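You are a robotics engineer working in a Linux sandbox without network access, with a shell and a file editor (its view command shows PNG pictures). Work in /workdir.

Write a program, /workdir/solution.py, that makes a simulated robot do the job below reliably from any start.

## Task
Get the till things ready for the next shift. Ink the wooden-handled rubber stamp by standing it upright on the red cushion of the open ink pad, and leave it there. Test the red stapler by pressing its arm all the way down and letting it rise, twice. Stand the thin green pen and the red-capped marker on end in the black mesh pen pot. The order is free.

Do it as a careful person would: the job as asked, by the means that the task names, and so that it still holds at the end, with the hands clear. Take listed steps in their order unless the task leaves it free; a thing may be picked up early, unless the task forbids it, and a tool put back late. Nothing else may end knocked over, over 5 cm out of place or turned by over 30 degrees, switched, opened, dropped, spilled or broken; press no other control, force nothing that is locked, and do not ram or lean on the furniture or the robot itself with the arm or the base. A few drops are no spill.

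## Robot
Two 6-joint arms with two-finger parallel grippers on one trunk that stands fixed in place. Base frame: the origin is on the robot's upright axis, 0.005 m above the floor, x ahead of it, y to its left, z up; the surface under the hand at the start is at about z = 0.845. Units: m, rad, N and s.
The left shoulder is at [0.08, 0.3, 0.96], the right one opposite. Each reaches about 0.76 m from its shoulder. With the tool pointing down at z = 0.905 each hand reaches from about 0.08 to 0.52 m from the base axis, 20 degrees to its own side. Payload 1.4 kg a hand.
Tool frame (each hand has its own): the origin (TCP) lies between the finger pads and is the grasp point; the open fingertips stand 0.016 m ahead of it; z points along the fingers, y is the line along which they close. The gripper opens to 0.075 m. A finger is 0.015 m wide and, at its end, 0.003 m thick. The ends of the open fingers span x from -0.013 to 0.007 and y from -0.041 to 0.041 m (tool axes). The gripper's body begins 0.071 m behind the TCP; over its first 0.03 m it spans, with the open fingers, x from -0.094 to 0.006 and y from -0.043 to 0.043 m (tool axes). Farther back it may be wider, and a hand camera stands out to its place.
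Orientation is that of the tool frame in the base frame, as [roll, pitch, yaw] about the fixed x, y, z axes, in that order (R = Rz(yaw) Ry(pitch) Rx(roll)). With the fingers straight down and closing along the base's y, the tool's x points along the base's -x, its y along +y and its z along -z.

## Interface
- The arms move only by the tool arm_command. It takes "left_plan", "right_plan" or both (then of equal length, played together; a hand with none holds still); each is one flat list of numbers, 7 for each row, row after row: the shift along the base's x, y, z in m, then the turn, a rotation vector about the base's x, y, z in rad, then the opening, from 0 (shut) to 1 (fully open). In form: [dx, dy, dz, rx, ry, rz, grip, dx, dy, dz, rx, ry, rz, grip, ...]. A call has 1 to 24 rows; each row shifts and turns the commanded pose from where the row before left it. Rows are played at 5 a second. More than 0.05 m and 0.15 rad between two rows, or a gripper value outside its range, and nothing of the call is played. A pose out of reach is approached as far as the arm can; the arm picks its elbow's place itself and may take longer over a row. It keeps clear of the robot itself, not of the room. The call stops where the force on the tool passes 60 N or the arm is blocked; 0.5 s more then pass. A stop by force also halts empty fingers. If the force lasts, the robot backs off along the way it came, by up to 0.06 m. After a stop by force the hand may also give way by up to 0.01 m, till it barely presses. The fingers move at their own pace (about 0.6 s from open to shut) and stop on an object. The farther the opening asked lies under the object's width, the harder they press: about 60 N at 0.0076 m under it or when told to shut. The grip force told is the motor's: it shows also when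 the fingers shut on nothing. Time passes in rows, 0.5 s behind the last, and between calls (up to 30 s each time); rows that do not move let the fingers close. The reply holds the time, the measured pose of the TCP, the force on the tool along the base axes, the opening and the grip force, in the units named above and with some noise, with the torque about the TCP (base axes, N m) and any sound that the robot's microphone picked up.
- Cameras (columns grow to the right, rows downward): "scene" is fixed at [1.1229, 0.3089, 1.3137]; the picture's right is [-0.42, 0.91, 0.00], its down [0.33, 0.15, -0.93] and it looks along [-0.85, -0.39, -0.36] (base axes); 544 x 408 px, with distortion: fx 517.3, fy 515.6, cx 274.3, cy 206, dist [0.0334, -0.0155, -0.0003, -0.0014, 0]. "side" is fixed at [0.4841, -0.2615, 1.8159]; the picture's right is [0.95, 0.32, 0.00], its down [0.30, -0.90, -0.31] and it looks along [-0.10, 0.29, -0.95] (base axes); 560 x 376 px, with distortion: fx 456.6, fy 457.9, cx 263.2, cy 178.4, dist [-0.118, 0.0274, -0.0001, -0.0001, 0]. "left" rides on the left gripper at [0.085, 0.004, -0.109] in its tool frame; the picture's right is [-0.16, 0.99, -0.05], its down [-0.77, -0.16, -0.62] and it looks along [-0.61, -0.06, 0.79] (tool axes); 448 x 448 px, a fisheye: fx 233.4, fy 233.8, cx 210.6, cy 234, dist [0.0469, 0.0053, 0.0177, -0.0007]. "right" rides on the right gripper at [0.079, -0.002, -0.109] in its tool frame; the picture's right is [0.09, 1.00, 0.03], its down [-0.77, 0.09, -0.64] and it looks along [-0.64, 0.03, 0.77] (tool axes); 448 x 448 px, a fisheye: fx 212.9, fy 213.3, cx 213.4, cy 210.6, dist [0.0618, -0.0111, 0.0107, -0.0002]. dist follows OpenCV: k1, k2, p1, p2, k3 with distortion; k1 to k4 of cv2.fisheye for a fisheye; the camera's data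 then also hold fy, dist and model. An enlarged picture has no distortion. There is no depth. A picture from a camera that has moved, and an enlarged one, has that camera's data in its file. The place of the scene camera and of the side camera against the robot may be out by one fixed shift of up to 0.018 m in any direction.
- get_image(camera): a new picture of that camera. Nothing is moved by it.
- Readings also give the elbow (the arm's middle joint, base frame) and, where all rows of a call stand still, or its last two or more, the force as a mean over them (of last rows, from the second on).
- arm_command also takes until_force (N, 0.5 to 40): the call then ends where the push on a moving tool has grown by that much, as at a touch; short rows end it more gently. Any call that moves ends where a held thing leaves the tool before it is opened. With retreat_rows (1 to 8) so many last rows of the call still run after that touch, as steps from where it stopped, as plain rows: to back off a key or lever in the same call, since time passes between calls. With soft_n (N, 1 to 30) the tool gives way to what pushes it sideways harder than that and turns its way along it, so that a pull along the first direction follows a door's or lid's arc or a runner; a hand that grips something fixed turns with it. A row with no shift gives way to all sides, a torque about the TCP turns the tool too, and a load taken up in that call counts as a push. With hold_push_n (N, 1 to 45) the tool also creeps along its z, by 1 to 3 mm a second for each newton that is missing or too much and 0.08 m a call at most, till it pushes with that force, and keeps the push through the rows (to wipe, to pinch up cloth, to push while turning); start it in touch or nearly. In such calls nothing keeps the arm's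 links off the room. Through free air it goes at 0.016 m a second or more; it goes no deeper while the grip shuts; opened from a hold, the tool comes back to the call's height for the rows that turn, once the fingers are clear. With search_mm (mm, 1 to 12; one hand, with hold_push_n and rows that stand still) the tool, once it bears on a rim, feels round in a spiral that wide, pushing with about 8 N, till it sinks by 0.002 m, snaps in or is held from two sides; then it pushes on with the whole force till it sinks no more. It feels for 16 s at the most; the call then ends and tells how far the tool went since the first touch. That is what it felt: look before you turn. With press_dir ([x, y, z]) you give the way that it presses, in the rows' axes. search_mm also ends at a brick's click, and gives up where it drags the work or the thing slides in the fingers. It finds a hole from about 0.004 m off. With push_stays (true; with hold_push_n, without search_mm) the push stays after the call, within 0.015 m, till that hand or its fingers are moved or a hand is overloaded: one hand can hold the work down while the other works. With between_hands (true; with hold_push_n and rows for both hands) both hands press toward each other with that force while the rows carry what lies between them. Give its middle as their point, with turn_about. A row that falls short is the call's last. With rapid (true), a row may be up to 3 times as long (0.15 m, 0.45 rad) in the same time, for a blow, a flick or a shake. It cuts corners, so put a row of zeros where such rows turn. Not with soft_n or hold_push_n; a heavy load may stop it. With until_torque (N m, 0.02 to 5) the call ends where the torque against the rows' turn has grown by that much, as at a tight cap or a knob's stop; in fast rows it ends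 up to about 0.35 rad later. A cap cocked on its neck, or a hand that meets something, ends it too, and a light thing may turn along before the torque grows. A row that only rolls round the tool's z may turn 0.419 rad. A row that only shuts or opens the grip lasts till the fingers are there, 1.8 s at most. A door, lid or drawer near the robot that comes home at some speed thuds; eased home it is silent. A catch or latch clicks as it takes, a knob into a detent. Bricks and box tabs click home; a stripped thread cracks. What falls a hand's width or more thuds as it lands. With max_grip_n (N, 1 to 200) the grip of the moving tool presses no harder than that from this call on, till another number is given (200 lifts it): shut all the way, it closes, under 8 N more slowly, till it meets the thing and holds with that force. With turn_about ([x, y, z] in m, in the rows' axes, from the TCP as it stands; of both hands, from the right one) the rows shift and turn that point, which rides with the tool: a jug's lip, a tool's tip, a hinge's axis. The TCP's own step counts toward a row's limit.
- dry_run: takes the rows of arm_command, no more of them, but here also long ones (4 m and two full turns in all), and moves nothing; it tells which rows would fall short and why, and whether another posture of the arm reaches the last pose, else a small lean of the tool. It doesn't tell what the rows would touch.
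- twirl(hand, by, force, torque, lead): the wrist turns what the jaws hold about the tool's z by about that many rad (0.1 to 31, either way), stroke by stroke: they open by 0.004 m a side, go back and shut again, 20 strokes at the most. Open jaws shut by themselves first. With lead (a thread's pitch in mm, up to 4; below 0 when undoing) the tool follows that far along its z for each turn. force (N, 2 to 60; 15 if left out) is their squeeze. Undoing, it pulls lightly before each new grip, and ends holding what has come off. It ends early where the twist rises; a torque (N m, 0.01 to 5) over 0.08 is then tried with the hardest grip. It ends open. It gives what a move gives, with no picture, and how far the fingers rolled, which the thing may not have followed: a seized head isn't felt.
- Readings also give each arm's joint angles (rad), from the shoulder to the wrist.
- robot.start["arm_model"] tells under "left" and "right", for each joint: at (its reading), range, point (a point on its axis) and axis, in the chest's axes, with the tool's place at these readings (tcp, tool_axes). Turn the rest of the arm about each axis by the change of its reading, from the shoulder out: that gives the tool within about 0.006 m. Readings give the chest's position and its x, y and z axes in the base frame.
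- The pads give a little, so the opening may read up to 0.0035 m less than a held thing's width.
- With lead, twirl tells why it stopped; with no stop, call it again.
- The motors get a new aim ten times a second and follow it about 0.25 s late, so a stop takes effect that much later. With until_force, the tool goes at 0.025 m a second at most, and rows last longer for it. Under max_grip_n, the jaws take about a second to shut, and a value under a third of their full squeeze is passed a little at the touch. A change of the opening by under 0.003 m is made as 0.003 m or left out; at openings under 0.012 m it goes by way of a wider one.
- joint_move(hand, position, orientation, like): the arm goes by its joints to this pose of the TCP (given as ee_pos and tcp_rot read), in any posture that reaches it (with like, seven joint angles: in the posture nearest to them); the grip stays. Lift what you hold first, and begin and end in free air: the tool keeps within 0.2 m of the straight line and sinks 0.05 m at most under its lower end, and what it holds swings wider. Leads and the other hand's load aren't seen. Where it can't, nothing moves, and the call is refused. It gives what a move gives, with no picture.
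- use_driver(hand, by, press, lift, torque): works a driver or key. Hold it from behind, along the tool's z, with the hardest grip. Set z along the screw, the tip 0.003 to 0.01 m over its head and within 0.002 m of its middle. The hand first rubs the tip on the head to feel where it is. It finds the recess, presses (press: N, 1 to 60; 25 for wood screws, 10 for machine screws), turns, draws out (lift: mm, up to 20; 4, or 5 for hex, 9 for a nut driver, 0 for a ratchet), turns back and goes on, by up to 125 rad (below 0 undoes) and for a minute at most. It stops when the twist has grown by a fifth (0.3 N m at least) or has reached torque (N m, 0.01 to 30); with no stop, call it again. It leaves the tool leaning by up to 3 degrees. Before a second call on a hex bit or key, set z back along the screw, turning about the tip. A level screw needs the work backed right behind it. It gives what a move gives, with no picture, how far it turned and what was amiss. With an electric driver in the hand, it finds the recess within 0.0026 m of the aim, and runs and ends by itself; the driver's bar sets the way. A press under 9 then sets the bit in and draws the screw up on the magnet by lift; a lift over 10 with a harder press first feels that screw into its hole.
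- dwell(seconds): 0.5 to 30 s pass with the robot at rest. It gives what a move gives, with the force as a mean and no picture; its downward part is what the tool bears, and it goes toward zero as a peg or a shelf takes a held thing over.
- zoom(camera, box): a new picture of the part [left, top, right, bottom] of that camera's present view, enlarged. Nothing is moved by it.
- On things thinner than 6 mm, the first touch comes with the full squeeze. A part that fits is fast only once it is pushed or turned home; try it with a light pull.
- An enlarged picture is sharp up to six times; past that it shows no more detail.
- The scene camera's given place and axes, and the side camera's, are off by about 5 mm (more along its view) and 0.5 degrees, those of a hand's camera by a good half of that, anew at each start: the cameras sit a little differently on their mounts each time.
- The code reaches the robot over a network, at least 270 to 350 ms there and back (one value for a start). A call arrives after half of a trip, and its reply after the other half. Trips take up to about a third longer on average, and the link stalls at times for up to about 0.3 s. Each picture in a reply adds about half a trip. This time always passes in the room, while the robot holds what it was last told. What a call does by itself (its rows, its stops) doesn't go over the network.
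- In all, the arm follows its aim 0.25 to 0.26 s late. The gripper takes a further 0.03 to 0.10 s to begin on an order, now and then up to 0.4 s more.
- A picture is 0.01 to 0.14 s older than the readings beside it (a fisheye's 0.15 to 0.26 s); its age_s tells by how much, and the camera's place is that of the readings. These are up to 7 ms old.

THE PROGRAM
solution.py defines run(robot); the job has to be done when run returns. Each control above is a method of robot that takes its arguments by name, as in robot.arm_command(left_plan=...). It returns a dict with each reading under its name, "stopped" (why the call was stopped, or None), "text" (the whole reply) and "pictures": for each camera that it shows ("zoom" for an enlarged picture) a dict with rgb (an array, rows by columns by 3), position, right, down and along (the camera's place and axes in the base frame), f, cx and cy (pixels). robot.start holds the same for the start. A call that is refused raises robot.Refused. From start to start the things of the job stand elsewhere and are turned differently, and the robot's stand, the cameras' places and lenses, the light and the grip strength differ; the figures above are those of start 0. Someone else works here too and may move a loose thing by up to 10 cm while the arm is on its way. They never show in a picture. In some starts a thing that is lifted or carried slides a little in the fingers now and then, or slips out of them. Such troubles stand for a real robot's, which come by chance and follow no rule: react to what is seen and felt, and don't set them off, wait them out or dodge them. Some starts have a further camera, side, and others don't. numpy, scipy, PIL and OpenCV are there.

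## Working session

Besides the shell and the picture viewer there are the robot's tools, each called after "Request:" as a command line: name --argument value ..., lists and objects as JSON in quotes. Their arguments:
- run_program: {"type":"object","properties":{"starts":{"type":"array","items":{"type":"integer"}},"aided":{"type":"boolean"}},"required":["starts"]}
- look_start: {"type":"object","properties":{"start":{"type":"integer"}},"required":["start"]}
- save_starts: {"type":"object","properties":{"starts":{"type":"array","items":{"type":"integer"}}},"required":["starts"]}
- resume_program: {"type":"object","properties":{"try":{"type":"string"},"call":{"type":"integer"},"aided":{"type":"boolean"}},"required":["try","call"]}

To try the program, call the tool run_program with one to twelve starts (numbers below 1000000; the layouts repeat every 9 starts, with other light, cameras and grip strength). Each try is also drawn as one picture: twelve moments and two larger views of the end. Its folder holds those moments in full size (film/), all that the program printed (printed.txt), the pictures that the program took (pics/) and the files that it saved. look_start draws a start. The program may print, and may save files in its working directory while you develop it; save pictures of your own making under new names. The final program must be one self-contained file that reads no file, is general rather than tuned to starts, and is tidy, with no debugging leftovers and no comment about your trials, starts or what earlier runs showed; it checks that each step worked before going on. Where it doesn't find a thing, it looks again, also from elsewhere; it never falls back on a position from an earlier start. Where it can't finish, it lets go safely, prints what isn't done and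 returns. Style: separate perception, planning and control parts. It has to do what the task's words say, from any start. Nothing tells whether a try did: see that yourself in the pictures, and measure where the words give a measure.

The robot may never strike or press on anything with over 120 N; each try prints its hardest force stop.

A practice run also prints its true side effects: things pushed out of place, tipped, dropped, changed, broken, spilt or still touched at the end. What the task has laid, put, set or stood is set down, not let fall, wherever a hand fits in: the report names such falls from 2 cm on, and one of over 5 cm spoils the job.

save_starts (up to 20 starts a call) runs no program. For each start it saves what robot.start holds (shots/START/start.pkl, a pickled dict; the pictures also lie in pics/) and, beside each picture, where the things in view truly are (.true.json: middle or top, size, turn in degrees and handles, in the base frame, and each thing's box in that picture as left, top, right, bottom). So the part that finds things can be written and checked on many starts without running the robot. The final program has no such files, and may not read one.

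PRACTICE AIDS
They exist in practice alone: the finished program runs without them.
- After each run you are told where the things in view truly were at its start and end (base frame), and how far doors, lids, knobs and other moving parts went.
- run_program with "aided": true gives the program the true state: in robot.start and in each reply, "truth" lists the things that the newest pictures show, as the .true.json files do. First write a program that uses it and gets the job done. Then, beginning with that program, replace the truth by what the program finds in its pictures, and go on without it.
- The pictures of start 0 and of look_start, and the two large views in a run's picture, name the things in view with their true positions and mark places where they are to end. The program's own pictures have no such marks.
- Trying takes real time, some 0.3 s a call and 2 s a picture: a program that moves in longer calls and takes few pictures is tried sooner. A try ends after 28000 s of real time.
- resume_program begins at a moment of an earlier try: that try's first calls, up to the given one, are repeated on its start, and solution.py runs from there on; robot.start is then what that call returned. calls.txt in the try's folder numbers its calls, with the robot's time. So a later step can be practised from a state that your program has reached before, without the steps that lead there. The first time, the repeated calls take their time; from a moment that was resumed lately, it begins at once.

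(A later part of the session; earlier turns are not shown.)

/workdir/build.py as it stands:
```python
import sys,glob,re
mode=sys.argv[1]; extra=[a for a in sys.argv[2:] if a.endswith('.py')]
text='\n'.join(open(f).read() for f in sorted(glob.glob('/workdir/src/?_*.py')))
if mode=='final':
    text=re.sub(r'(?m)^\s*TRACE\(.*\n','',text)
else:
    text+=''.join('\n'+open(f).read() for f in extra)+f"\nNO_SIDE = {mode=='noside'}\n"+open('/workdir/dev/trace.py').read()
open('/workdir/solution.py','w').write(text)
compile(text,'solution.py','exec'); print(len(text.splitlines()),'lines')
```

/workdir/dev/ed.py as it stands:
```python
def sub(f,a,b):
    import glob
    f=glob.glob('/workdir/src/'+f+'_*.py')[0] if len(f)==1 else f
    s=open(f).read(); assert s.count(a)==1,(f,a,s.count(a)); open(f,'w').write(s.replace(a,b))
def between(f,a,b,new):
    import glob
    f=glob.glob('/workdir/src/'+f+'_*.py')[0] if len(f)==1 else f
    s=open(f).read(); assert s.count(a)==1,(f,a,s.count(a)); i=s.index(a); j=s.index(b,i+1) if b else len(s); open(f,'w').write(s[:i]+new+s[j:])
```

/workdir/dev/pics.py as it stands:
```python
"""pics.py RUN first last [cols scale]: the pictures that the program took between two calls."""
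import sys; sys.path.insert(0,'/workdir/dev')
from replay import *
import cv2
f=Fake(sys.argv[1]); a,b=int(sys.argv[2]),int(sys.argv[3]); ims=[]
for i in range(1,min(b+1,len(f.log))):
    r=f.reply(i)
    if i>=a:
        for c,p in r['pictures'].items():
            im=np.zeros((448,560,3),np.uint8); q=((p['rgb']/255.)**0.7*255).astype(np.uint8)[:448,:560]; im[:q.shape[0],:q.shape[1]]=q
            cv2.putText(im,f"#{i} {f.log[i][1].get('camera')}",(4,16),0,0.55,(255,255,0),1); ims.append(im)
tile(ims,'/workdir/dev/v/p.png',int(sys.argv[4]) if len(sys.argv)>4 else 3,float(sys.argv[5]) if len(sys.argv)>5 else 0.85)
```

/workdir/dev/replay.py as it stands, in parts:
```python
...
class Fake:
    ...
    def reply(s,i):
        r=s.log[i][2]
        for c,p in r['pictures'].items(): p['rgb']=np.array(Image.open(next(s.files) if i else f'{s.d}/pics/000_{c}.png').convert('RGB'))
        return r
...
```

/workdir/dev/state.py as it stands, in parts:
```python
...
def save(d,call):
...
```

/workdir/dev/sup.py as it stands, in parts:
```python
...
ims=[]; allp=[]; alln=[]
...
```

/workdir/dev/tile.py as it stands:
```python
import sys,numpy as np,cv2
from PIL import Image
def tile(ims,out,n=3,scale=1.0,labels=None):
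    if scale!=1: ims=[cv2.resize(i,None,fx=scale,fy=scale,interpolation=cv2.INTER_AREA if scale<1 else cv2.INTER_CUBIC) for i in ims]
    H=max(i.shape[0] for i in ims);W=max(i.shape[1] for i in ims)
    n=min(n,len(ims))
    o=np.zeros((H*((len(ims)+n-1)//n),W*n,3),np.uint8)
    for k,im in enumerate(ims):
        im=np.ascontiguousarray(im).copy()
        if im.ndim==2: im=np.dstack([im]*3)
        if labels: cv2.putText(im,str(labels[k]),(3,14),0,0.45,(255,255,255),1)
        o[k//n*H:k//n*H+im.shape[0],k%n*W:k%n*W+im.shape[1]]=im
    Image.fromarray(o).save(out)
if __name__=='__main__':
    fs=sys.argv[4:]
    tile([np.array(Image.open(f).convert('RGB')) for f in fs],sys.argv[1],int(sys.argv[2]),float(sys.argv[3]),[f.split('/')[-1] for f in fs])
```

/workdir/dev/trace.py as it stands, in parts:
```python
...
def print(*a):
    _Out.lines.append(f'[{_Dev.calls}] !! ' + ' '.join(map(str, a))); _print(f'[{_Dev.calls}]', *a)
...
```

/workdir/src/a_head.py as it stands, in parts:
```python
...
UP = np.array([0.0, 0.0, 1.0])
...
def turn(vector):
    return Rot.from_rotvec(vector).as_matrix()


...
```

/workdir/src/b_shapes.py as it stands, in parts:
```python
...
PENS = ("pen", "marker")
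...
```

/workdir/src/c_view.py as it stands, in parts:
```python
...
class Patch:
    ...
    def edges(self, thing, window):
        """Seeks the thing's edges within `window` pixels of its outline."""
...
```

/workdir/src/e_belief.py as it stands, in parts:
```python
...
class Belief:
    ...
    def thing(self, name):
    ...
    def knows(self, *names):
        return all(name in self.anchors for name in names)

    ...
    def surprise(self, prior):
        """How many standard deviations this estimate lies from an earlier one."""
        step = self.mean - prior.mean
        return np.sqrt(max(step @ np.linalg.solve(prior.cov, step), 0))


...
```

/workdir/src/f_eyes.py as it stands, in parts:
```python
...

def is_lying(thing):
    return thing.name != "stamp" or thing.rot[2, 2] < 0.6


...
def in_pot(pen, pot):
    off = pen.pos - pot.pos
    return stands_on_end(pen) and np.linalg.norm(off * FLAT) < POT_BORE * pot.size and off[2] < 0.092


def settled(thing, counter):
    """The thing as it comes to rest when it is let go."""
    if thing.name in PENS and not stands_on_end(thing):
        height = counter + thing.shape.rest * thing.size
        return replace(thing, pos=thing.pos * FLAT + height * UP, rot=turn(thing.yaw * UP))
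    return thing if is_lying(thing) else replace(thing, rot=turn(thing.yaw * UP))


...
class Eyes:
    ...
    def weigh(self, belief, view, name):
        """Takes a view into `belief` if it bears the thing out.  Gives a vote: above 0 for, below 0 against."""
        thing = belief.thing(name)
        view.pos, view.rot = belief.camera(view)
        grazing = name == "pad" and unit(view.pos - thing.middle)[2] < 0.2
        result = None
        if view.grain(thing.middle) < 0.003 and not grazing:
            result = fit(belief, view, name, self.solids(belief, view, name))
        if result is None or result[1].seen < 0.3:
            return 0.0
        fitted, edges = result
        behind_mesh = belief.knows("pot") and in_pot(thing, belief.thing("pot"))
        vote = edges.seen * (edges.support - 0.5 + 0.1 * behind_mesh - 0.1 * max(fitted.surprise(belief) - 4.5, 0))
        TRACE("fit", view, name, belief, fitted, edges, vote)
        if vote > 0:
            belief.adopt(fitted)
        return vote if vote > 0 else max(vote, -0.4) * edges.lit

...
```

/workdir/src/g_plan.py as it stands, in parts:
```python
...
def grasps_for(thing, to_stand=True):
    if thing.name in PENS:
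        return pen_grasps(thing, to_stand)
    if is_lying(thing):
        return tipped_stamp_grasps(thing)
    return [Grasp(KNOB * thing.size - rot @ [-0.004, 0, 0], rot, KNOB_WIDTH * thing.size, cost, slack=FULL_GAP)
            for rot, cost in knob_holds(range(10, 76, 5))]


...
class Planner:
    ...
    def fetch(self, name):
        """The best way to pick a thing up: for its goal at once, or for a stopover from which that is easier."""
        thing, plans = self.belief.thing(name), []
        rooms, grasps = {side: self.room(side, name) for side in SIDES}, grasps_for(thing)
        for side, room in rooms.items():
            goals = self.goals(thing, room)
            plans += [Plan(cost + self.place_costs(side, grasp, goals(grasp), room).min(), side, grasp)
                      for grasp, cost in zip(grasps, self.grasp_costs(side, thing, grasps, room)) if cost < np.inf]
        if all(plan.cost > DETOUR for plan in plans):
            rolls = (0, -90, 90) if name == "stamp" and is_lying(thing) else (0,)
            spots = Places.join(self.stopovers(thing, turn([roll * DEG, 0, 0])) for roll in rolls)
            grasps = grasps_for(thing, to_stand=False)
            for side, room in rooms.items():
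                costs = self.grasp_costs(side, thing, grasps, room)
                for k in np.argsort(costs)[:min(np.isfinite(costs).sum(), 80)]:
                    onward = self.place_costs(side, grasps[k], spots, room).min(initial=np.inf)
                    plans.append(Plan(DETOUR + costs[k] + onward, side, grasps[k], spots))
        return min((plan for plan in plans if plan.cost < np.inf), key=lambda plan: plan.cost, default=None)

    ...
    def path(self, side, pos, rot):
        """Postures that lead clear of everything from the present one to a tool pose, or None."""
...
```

```bash
cd /workdir && grep -n "stamp" runs/018_start35/trace.txt | awk -F: '$1>0' | sed -n '1,400p' | grep -n -E "\[(5[0-9]|13[3-9]|14[0-9]|15[0-5]) |#(5[0-9]|13[6-9]|14[0-9]|15[0-5]) |guess" | cut -c1-170 | head -70; python dev/pics.py runs/018_start35 136 150 3 0.75
```

```text
4:34:   guess stamp [ 0.589 -0.021  0.853] 82 vote 0.53
8:38:   guess stamp [ 0.597 -0.02   0.853] 82 vote 0.66
10:40:   guess stamp [0.357 0.227 0.853] 152 vote -0.02
52:157:   guess stamp [0.544 0.162 0.851] 12 vote -0.02
54:159:   guess stamp [0.467 0.097 0.851] 47 vote -0.19
56:161:   guess stamp [0.527 0.112 0.851] 93 vote -0.08
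58:163:   guess stamp [0.51  0.121 0.851] 175 vote -0.10
60:165:   guess stamp [0.361 0.225 0.851] 175 vote -0.12
61:166:   guess stamp [ 0.335 -0.427  0.851] 152 vote 0.00
63:168:   guess stamp [0.552 0.087 0.851] 23 vote -0.03
65:170:   guess stamp [ 0.656 -0.167  0.851] 23 vote -0.12
67:172:   guess stamp [0.531 0.163 0.851] 23 vote -0.11
71:176:   guess stamp [0.555 0.172 0.863] 12 vote 0.01
75:180:   guess stamp [0.446 0.081 0.863] 35 vote -0.07
77:182:   guess stamp [ 0.602 -0.178  0.863] 140 vote -0.02
81:186:   guess stamp [0.482 0.127 0.863] 152 vote -0.34
83:188:   guess stamp [0.357 0.226 0.863] 175 vote -0.11
84:189:   guess stamp [ 0.758 -0.156  0.863] 35 vote 0.00
86:191:   guess stamp [ 0.631 -0.17   0.863] 12 vote -0.11
90:195:   guess stamp [0.517 0.139 0.863] 23 vote -0.67
94:199:   guess stamp [0.551 0.091 0.863] 0 vote -0.40
98:203:   guess stamp [0.541 0.116 0.867] -92 vote 0.63
100:205:   guess stamp [ 0.602 -0.171  0.867] -57 vote -0.01
102:207:   guess stamp [0.526 0.073 0.867] -139 vote -0.03
106:211:   guess stamp [0.56  0.121 0.867] -92 vote 0.58
110:215:   guess stamp [0.487 0.104 0.867] 117 vote -0.34
114:219:   guess stamp [0.542 0.145 0.867] -69 vote 0.61
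118:223:   guess stamp [0.566 0.151 0.867] -80 vote 0.20
122:227:   guess stamp [0.53  0.16  0.867] 12 vote -0.29
125:230:   guess stamp [ 0.635 -0.19   0.867] 117 vote -0.12
129:234:   guess stamp [0.453 0.084 0.885] 41 vote -0.15
131:236:   guess stamp [0.529 0.165 0.885] 100 vote -0.00
133:238:   guess stamp [0.585 0.1   0.885] -75 vote -0.07
137:242:   guess stamp [0.487 0.122 0.885] -157 vote -0.09
139:244:   guess stamp [0.548 0.131 0.885] 6 vote -0.03
140:245:   guess stamp [ 0.636 -0.229  0.885] 123 vote 0.00
144:249:   guess stamp [0.497 0.122 0.885] 170 vote -0.25
146:251:   guess stamp [ 0.845 -0.228  0.885] 180 vote -0.07
148:253:   guess stamp [0.509 0.093 0.885] -168 vote -0.06
164:307:    fit #50 le stamp s0.56 v0.93 z0.8 vote 0.05 size 0.999 err [ 4.2 -1.2  0.5] yaw -1.6
165:308:    fit #51 sc stamp s0.57 v0.81 z0.9 vote 0.06 size 0.999 err [ 4.2 -0.7  0.6] yaw -1.4
166:309:[51 t137] confirm stamp 0 0.1717
167:310:    fit #50 le stamp s0.60 v0.93 z0.9 vote 0.10 size 0.998 err [ 4.9 -2.7  0.5] yaw -4.4
168:311:    fit #51 sc stamp s0.46 v0.82 z0.8 vote -0.03 size 0.998 err [ 4.8 -2.   0.7] yaw -4.8
169:312:[51 t137] confirm stamp 1 -0.0165
170:313:    fit #50 le stamp s0.63 v0.93 z0.7 vote 0.12 size 0.999 err [ 4.9 -4.8 -2.1] yaw -3.2
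171:314:    fit #51 sc stamp s0.59 v0.79 z3.2 vote 0.07 size 0.997 err [ 4.1 -0.5  2.6] yaw -1.3
172:315:[51 t137] confirm stamp 2 0.0272
173:316:[51 t137] recheck stamp 0.0005
174:320:[54 t142] down at grasp stamp -0.0018
175:323:    fit #55 le stamp s0.44 v0.83 z1.2 vote -0.05 size 0.998 err [ 5.8 -1.6  0.6] yaw -0.8
176:324:    fit #56 sc stamp s0.42 v0.57 z0.4 vote -0.05 size 0.999 err [ 4.3 -0.1  0.6] yaw -1.7
177:325:[56 t142] confirm stamp 0 -0.0208
178:326:    fit #55 le stamp s0.48 v0.96 z3.8 vote -0.02 size 0.998 err [32.4 49.9  0.6] yaw 7.0
179:327:    fit #56 sc stamp s0.39 v0.87 z2.6 vote -0.09 size 0.999 err [37.2 33.7  0.7] yaw -5.7
180:328:[56 t142] confirm stamp 1 -0.2919
181:329:    fit #55 le stamp s0.60 v0.82 z1.1 vote 0.08 size 0.999 err [ 5.4 -2.9  1.2] yaw 0.3
182:330:    fit #56 sc stamp s0.48 v0.45 z1.2 vote -0.01 size 0.998 err [ 5.3 -1.   2.4] yaw 0.2
183:331:[56 t142] confirm stamp 2 -0.1274
184:339:    fit #57 sc stamp s0.65 v0.74 z1.2 vote 0.11 size 0.998 err [34.4 36.1 20. ] yaw -89.9
185:340:    fit #58 le stamp s0.30 v0.79 z0.7 vote -0.16 size 0.998 err [34.4 36.  20.1] yaw -88.2
186:341:   guess stamp [0.547 0.167 0.851] 175 vote 0.02
187:342:    fit #57 sc stamp s0.33 v1.00 z0.9 vote -0.17 size 0.999 err [  79.6 -313.1   20. ] yaw 49.7
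188:343:   guess stamp [ 0.595 -0.205  0.851] 140 vote -0.12
189:344:    fit #57 sc stamp s0.41 v0.99 z0.5 vote -0.09 size 0.999 err [ 61.2 -39.7  20.1] yaw 65.2
190:345:   guess stamp [0.567 0.081 0.851] 163 vote -0.06
191:346:    fit #58 le stamp s0.16 v0.93 z2.3 vote -0.32 size 0.999 err [35.9 63.8 20. ] yaw 29.4
192:347:   guess stamp [0.532 0.24  0.851] 117 vote -0.25
193:348:    fit #58 le stamp s0.48 v0.88 z1.9 vote -0.02 size 0.998 err [42.6 35.9 20.1] yaw -85.3
194:349:   guess stamp [0.544 0.177 0.851] 175 vote -0.01
```

View /workdir/dev/v/p.png

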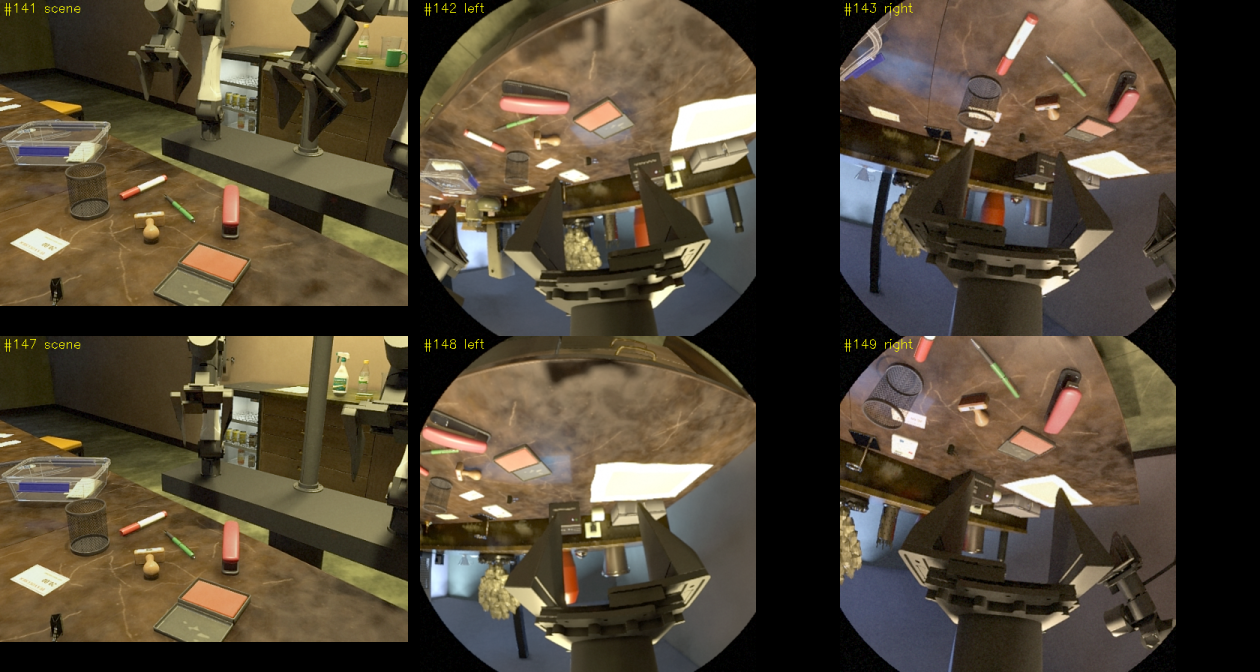

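```bash
cd /workdir && awk '/#141 /{p=1} /\[156 /{p=0} p' runs/018_start35/trace.txt | grep -B3 -E "guess stamp \[ ?0\.5[2-8][0-9]? +-0\.0" | cut -c1-150 | head -80
```

```text
    fit #142 le stamp s0.41 v0.89 z0.1 vote -0.08 size 0.997 err [-56.9  -5.7  26.3] yaw 8.9
   guess stamp [ 0.502 -0.037  0.851] 152 vote -0.08
    fit #143 ri stamp s0.43 v1.00 z0.5 vote -0.07 size 0.997 err [-18.4 -29.9  26.3] yaw 28.0
   guess stamp [ 0.542 -0.06   0.851] 175 vote -0.06
--
    fit #143 ri stamp s0.55 v1.00 z1.2 vote 0.05 size 0.997 err [-28.7 -39.5  35.8] yaw 31.8
    fit #141 sc stamp s0.24 v1.00 z1.4 vote -0.26 size 0.997 err [-21.3 -35.4  30.1] yaw 32.7
    fit #142 le stamp s0.28 v1.00 z3.7 vote -0.22 size 0.998 err [ -9.9 -27.6  20.2] yaw 31.5
   guess stamp [ 0.524 -0.07   0.863] 175 vote -0.41
--
    fit #141 sc stamp s0.52 v1.00 z0.7 vote 0.02 size 0.997 err [-2.  -5.1  4.1] yaw -0.3
    fit #142 le stamp s0.49 v1.00 z0.7 vote -0.01 size 0.997 err [ 0.1 -2.4  6.2] yaw -0.3
    fit #143 ri stamp s0.66 v1.00 z0.6 vote 0.16 size 0.997 err [-1.1 -3.7  5.2] yaw 0.3
   guess stamp [ 0.533 -0.065  0.867] 140 vote 0.16
--
    fit #142 le stamp s0.59 v1.00 z1.3 vote 0.09 size 0.997 err [ 6.5 -6.5  1.2] yaw 2.2
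    fit #141 sc stamp s0.49 v1.00 z1.3 vote -0.01 size 0.997 err [ 0.9 -2.1  5.9] yaw 0.8
    fit #143 ri stamp s0.60 v1.00 z1.4 vote 0.10 size 0.997 err [ 1.1 -2.1  4.4] yaw 1.2
   guess stamp [ 0.542 -0.071  0.867] 152 vote 0.17
    fit #142 le stamp s0.51 v1.00 z1.3 vote 0.01 size 0.997 err [ 22.9 -21.7  -6.5] yaw 71.7
    fit #141 sc stamp s0.36 v1.00 z1.6 vote -0.14 size 0.997 err [ 24.6 -21.3  -9.3] yaw 75.1
    fit #143 ri stamp s0.24 v1.00 z1.8 vote -0.26 size 0.997 err [ 15.4 -16.5  -3.8] yaw 70.4
   guess stamp [ 0.562 -0.024  0.867] 35 vote -0.33
--
    fit #143 ri stamp s0.62 v1.00 z1.3 vote 0.12 size 0.997 err [-2.2 -4.1  4.3] yaw 2.3
    fit #141 sc stamp s0.50 v1.00 z0.9 vote 0.00 size 0.997 err [-1.6 -4.2  4. ] yaw 1.0
    fit #142 le stamp s0.48 v1.00 z1.3 vote -0.02 size 0.997 err [-0.9 -3.5  4.2] yaw 0.9
   guess stamp [ 0.536 -0.063  0.867] 140 vote 0.09
--
    fit #143 ri stamp s0.18 v0.72 z1.5 vote -0.23 size 0.997 err [-109.4  107.8   12.2] yaw 78.8
   guess stamp [0.464 0.092 0.885] 41 vote -0.09
    fit #141 sc stamp s0.44 v1.00 z1.9 vote -0.06 size 0.997 err [-7.4  7.5 13. ] yaw 25.8
   guess stamp [ 0.582 -0.005  0.885] 30 vote -0.05
--
    fit #142 le stamp s0.51 v1.00 z1.0 vote 0.01 size 0.997 err [-2.6  2.7  9.5] yaw 67.1
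    fit #141 sc stamp s0.30 v1.00 z1.0 vote -0.20 size 0.997 err [-4.2  3.6 11.3] yaw 65.8
    fit #143 ri stamp s0.44 v1.00 z1.1 vote -0.06 size 0.997 err [ 0.  -0.3  6.5] yaw 72.0
   guess stamp [ 0.52  -0.047  0.885] -157 vote -0.21
--
    fit #143 ri stamp s0.51 v1.00 z1.6 vote 0.01 size 0.997 err [-31.6 -33.3  13.7] yaw 36.7
    fit #141 sc stamp s0.21 v1.00 z1.9 vote -0.29 size 0.997 err [-21.4 -27.2   5.3] yaw 31.4
    fit #142 le stamp s0.15 v1.00 z0.4 vote -0.35 size 0.997 err [-32.6 -33.7  14.2] yaw 36.1
   guess stamp [ 0.568 -0.063  0.885] -5 vote -0.63
--
    fit #149 ri stamp s0.42 v1.00 z0.5 vote -0.08 size 0.998 err [-257.7  111.2   26.2] yaw -58.1
   guess stamp [0.298 0.08  0.851] 82 vote -0.07
    fit #149 ri stamp s0.40 v1.00 z0.5 vote -0.10 size 0.997 err [-20.1 -28.5  26.2] yaw 28.0
   guess stamp [ 0.534 -0.06   0.851] 175 vote -0.09
--
    fit #147 sc stamp s0.01 v1.00 z0.5 vote -0.49 size 0.997 err [-260.2   92.3   47.1] yaw -58.5
   guess stamp [0.297 0.068 0.863] 82 vote -0.16
    fit #149 ri stamp s0.42 v1.00 z1.8 vote -0.08 size 0.997 err [-28.  -28.7  36.4] yaw 24.9
   guess stamp [ 0.522 -0.062  0.863] 163 vote -0.07
--
    fit #147 sc stamp s0.54 v1.00 z0.6 vote 0.04 size 0.997 err [-1.7 -4.8  4.3] yaw -0.5
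    fit #148 le stamp s0.61 v1.00 z0.7 vote 0.11 size 0.997 err [ 0.2 -2.4  6.4] yaw -0.6
    fit #149 ri stamp s0.55 v1.00 z0.8 vote 0.05 size 0.997 err [-0.1 -2.4  6. ] yaw -0.6
   guess stamp [ 0.533 -0.065  0.867] 140 vote 0.19
--
    fit #148 le stamp s0.63 v1.00 z0.9 vote 0.13 size 0.997 err [ 3.6 -5.4  3.6] yaw -1.0
    fit #147 sc stamp s0.51 v1.00 z1.0 vote 0.01 size 0.997 err [ 0.5 -2.3  6.2] yaw -0.2
    fit #149 ri stamp s0.56 v1.00 z0.9 vote 0.06 size 0.997 err [ 0.3 -2.2  6. ] yaw -0.1
   guess stamp [ 0.536 -0.065  0.867] 140 vote 0.20
   guess stamp [ 0.551 -0.183  0.867] 82 vote 0.00
    fit #148 le stamp s0.46 v1.00 z1.1 vote -0.04 size 0.997 err [ 47.1 -33.2   4.5] yaw 85.4
   guess stamp [ 0.578 -0.044  0.867] 47 vote -0.04
    fit #149 ri stamp s0.63 v1.00 z1.6 vote 0.13 size 0.997 err [-8.4 -5.2  8.2] yaw 0.8
    fit #147 sc stamp s0.49 v1.00 z2.0 vote -0.01 size 0.998 err [-1.9 -3.9  2.5] yaw 0.4
    fit #148 le stamp s0.56 v1.00 z2.1 vote 0.06 size 0.998 err [-2.1 -3.2  2.8] yaw 1.3
   guess stamp [ 0.527 -0.067  0.867] 140 vote 0.18
--
    fit #148 le stamp s0.57 v1.00 z0.9 vote 0.07 size 0.997 err [-2.5  2.   9.5] yaw 76.0
    fit #147 sc stamp s0.31 v1.00 z1.1 vote -0.19 size 0.997 err [-3.2  2.7  9.9] yaw 81.4
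    fit #149 ri stamp s0.40 v1.00 z1.8 vote -0.10 size 0.997 err [-5.4  4.1 10.5] yaw -67.5
   guess stamp [ 0.526 -0.051  0.885] -145 vote -0.16
   guess stamp [ 0.652 -0.266  0.885] -63 vote 0.00
    fit #148 le stamp s0.42 v1.00 z1.6 vote -0.08 size 0.997 err [16.3 -0.2  9.7] yaw -33.7
   guess stamp [ 0.579 -0.071  0.885] -87 vote -0.08
--
    fit #153 le stamp s0.47 v1.00 z0.4 vote -0.03 size 0.998 err [-210.1  108.2   26.1] yaw -12.7
```

```bash
cd /workdir && cat dev/sup.py; python - <<'E'
from PIL import Image
import glob,numpy as np
fs=sorted(glob.glob('/workdir/runs/018_start35/pics/*.png'),key=lambda f:int(f.split('/')[-1].split('_')[0]))
print(len(fs),fs[-9:])
import sys; sys.path.insert(0,'/workdir/dev')
from replay import *
f=Fake('/workdir/runs/018_start35'); ims=[]
box={141:(165,265,235,335),143:(240,105,310,175),149:(140,60,210,130),148:(30,150,100,220)}
for i in range(1,150):
    r=f.reply(i)
    if i in box: ims.append(np.array(Image.fromarray(list(r['pictures'].values())[0]['rgb']).crop(box[i]).resize((280,280),Image.BICUBIC)))
Image.fromarray(np.hstack(ims)).save('/workdir/dev/v/p.png')
E
```

```text
"""sup.py name [extra.py]: support at the recorded fits, and at wrong places, with the present sources."""
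import sys; sys.path.insert(0,'/workdir/dev')
from replay import *
name=sys.argv[1]; g=space(None,[x for x in sys.argv[2:] if x.endswith('.py')]); rng=np.random.default_rng(0)
ims=[]; allp=[]; alln=[]
def support(view,th,solids):
    fine=g['Patch'](view,th.middle,1.25*th.shape.radius*th.size+0.008,max(view.grain(th.middle),0.0006)); fine.hide(solids)
    return fine.edges(th,max(1.0,0.0015/fine.grain))
for f in sorted(glob.glob('/workdir/dev/set/*.pkl')):
    R=[r for r in pickle.load(open(f,'rb'))]
    off=np.median([r['err'] for r in R if r['vote']>0.2],0)
    R=[r for r in R if r['name']==name and np.linalg.norm(r['err']-off)<0.006]
    out={}
    for r in R:
        v=g['View'](r['camera'],r['lens']); v.pos,v.rot=r['pose']; th=g['Thing'](name,*r['thing'])
        e=support(v,th,r['solids']); kind=('hand' if r['camera'] in('left','right') else r['camera'])
        if abs(th.rot[2,0])>0.6 and not r['held']: kind='potted'
        wrong=g['Thing'](name,th.pos+th.rot[:,1]*0.02*rng.choice([-1,1])+[0,0,0.02],th.rot,th.size); n=support(v,wrong,r['solids'])
        out.setdefault(kind,[]).append(e.support); allp.append(e.support)
        if n.seen>0.3: alln.append(n.support)
        if e.support<0.5 and kind!='potted':
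            im=g['_draw'](v,th); g['cv2'].putText(im,f"{f[-15:-4]} #{r['call']} {e.support:.2f}",(2,11),0,0.36,(255,255,255),1); ims.append(im)
    print(os.path.basename(f)[:-4].ljust(12),'  '.join(f"{k} n{len(x)} {np.percentile(x,10):.2f}/{np.median(x):.2f}" for k,x in sorted(out.items())))
print('pos',np.percentile(allp,[2,5,10,25,50]).round(2),'neg',np.percentile(alln,[50,90,99,100]).round(2),len(ims))
if ims: tile([ims[k] for k in sorted(set(np.linspace(0,len(ims)-1,28).astype(int)))],f'/workdir/dev/v/{name}.png',7,1.0)
91 ['/workdir/runs/018_start35/pics/202_scene.png', '/workdir/runs/018_start35/pics/203_left.png', '/workdir/runs/018_start35/pics/204_right.png', '/workdir/runs/018_start35/pics/209_scene.png', '/workdir/runs/018_start35/pics/210_left.png', '/workdir/runs/018_start35/pics/211_right.png', '/workdir/runs/018_start35/pics/215_scene.png', '/workdir/runs/018_start35/pics/216_left.png', '/workdir/runs/018_start35/pics/217_right.png']
```

View /workdir/dev/v/p.png

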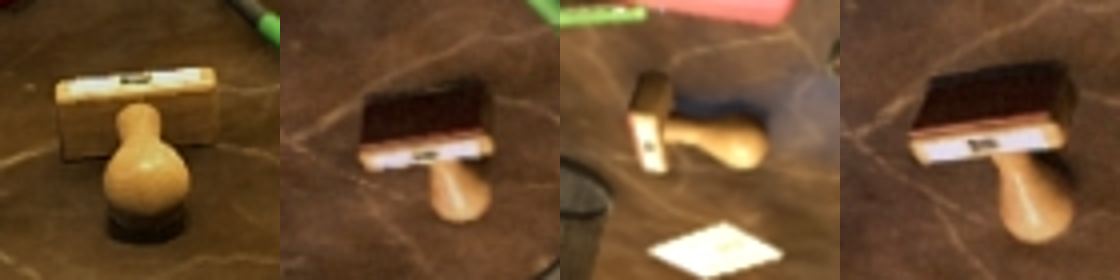

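```bash
cd /workdir/dev && cat > p.py <<'E'
from ed import *
sub('f','''        behind_mesh = belief.knows("pot") and in_pot(thing, belief.thing("pot"))
        vote = edges.seen * (edges.support - 0.5 + 0.1 * behind_mesh - 0.1 * max(fitted.surprise(belief) - 4.5, 0))
''','''        # The pot's mesh blurs a pen's outline, and the rubber and label that of a tipped stamp.
        faint = is_tipped(thing) or (belief.knows("pot") and in_pot(thing, belief.thing("pot")))
        vote = edges.seen * (edges.support - 0.5 + 0.1 * faint - 0.1 * max(fitted.surprise(belief) - 4.5, 0))
''')
sub('f','''def is_lying(thing):
    return thing.name != "stamp" or thing.rot[2, 2] < 0.6
''','''def is_tipped(thing):
    return thing.name == "stamp" and thing.rot[2, 2] < 0.6
''')
sub('f','''    return thing if is_lying(thing) else replace(thing, rot=turn(thing.yaw * UP))''','''    return thing if thing.name in PENS or is_tipped(thing) else replace(thing, rot=turn(thing.yaw * UP))''')
sub('g','    if is_lying(thing):\n','    if is_tipped(thing):\n')
sub('g','if name == "stamp" and is_lying(thing) else','if is_tipped(thing) else')
E
python p.py; cd ..; grep -n is_lying src/*.py dev/*.py; python build.py noside; grep -h "press" runs/015_start1*/trace.txt runs/015_start2[0-2]/trace.txt | grep -v -E "Not done|Setback" | cut -c1-90 | head -60
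```

```text
dev/p.py:8:sub('f','''def is_lying(thing):
dev/p.py:13:sub('f','''    return thing if is_lying(thing) else replace(thing, rot=turn(thing.yaw * UP))''','''    return thing if thing.name in PENS or is_tipped(thing) else replace(thing, rot=turn(thing.yaw * UP))''')
dev/p.py:14:sub('g','    if is_lying(thing):\n','    if is_tipped(thing):\n')
dev/p.py:15:sub('g','if name == "stamp" and is_lying(thing) else','if is_tipped(thing) else')
1948 lines
[27 t60] press 5.0 [-0.8  0.5 -1.5] [-3.2, -3.7, 1.1]
[28 t61] press 10.0 [-1.3  1.  -1.9] [4.2, 3.5, 10.4]
[29 t62] press 15.0 [-1.9  0.5 -4.5] [1.5, 0.2, 11.7]
[30 t63] press 20.0 [-2.9 -0.1 -9.6] [2.1, 0.4, 17.4]
[31 t64] press 25.0 [ -4.4  -2.  -17. ] [0.7, 0.4, 22.0]
[32 t66] press 30.0 [ -5.5  -2.5 -22.1] [2.8, 1.2, 27.0]
[33 t67] press 35.0 [ -6.6  -3.7 -29.5] [1.9, 1.3, 31.9]
[34 t68] press 40.0 [ -6.7  -4.4 -31.9] [0.8, 0.3, 38.1]
[35 t70] press 45.0 [ -7.1  -4.3 -32.8] [2.5, 2.4, 44.3]
[43 t80] press 5.0 [-0.2  0.  -3.1] [-3.6, -2.2, 3.2]
[44 t82] press 10.0 [-0.5 -0.7 -4.8] [0.0, 2.1, 11.7]
[45 t83] press 15.0 [ -1.5  -1.1 -10.1] [0.2, -0.3, 15.7]
[46 t84] press 20.0 [ -2.6  -1.9 -15.4] [-2.9, -1.4, 19.3]
[47 t86] press 25.0 [ -4.   -3.5 -21.2] [-3.0, -1.3, 24.7]
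[48 t87] press 30.0 [ -5.2  -3.8 -28.9] [-1.5, -0.4, 29.1]
[49 t88] press 35.0 [ -6.   -4.1 -32.6] [1.1, 1.6, 36.7]
[50 t89] press 40.0 [ -6.3  -4.4 -34. ] [-6.6, -2.7, 40.3]
[51 t91] press 45.0 [ -6.9  -4.3 -34.8] [-0.5, -1.2, 45.8]
[26 t61] press 5.0 [ 0.2  1.  -2.3] [-3.5, 0.3, 3.2]
[27 t62] press 10.0 [-1.4  0.7 -7.1] [4.0, -2.0, 7.9]
[28 t64] press 15.0 [ -2.6   0.9 -12.3] [1.2, -1.9, 12.3]
[29 t65] press 20.0 [ -3.8   0.3 -18.3] [0.3, 0.6, 16.0]
[30 t66] press 25.0 [ -4.5   0.7 -23.5] [1.8, -0.8, 21.6]
[31 t67] press 30.0 [ -6.5   1.7 -26.2] [1.0, -0.8, 27.7]
[32 t68] press 35.0 [ -6.9   2.4 -30.5] [2.1, -1.0, 32.7]
[33 t70] press 40.0 [ -6.9   2.  -31.4] [3.7, -2.5, 39.8]
[34 t71] press 45.0 [ -7.6   1.6 -32.2] [-0.7, 1.2, 42.3]
[42 t81] press 5.0 [-1.  -0.7 -1.5] [-2.6, 1.5, 6.9]
[43 t82] press 10.0 [-1.7  1.  -7.1] [-2.8, 1.6, 10.1]
[44 t84] press 15.0 [ -3.2   1.  -14.8] [2.4, -1.9, 14.6]
[45 t85] press 20.0 [ -4.2   1.3 -20.8] [-2.2, 1.9, 19.8]
[46 t86] press 25.0 [ -6.5   1.  -23.2] [0.7, 0.1, 27.5]
[47 t87] press 30.0 [ -6.6   2.5 -27.8] [0.3, -0.1, 30.8]
[48 t89] press 35.0 [ -6.7   2.5 -28.8] [0.6, -0.6, 36.7]
[49 t90] press 40.0 [ -6.7   2.4 -29.7] [1.3, -2.3, 43.6]
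[28 t62] press 5.0 [-2.5  0.8 -5.4] [2.8, -0.9, 4.1]
[29 t64] press 10.0 [-2.9  0.9 -6.3] [3.5, -3.1, 10.5]
[30 t65] press 15.0 [-3.9  0.5 -9.2] [0.8, -0.4, 14.1]
[31 t66] press 20.0 [ -4.2   0.8 -13.1] [-2.5, 1.3, 17.8]
[32 t67] press 25.0 [ -5.7   0.5 -17.8] [-1.5, 1.3, 21.1]
[33 t68] press 30.0 [ -7.9   1.1 -24.1] [1.9, -1.5, 27.3]
[34 t70] press 35.0 [ -9.4   1.6 -32.3] [-2.7, 1.2, 29.5]
[35 t71] press 40.0 [ -9.2   2.9 -35.2] [-4.4, 2.6, 36.3]
[36 t72] press 45.0 [ -9.8   2.  -35.8] [1.9, -0.2, 44.1]
[37 t74] press 50.0 [-10.2   2.1 -36.6] [-4.4, 3.5, 46.9]
[44 t84] press 5.0 [-1.9  0.8 -4.2] [-3.6, 3.1, 2.7]
[45 t86] press 10.0 [-2.   1.3 -5.3] [3.2, -2.2, 12.3]
[46 t87] press 15.0 [-2.7  1.3 -8. ] [-3.5, 2.1, 12.3]
[47 t88] press 20.0 [ -3.4   1.1 -12.5] [0.1, -1.6, 19.1]
[48 t90] press 25.0 [ -4.8   1.  -17.8] [-1.6, -0.6, 22.6]
[49 t91] press 30.0 [ -7.    1.8 -26.8] [-3.4, 0.8, 26.3]
[50 t92] press 35.0 [ -8.3   1.7 -31.9] [-0.4, -1.9, 33.4]
[51 t93] press 40.0 [ -8.7   2.  -33.8] [0.8, -2.8, 40.0]
[52 t95] press 45.0 [ -9.    1.8 -34.5] [0.8, -2.5, 44.3]
[27 t54] press 5.0 [-0.2  0.  -0.8] [6.5, 4.0, 10.2]
[28 t56] press 10.0 [-0.3 -0.4 -3.3] [2.5, 2.6, 13.1]
[29 t57] press 15.0 [-1.6  0.1 -7.8] [-4.4, -3.4, 13.7]
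[30 t58] press 20.0 [ -2.    0.1 -11.4] [-3.5, -2.4, 19.7]
[31 t59] press 25.0 [ -3.5  -0.5 -17. ] [-3.2, -0.8, 23.4]
[32 t60] press 30.0 [ -4.5  -1.1 -24.4] [0.3, 1.3, 30.3]
```

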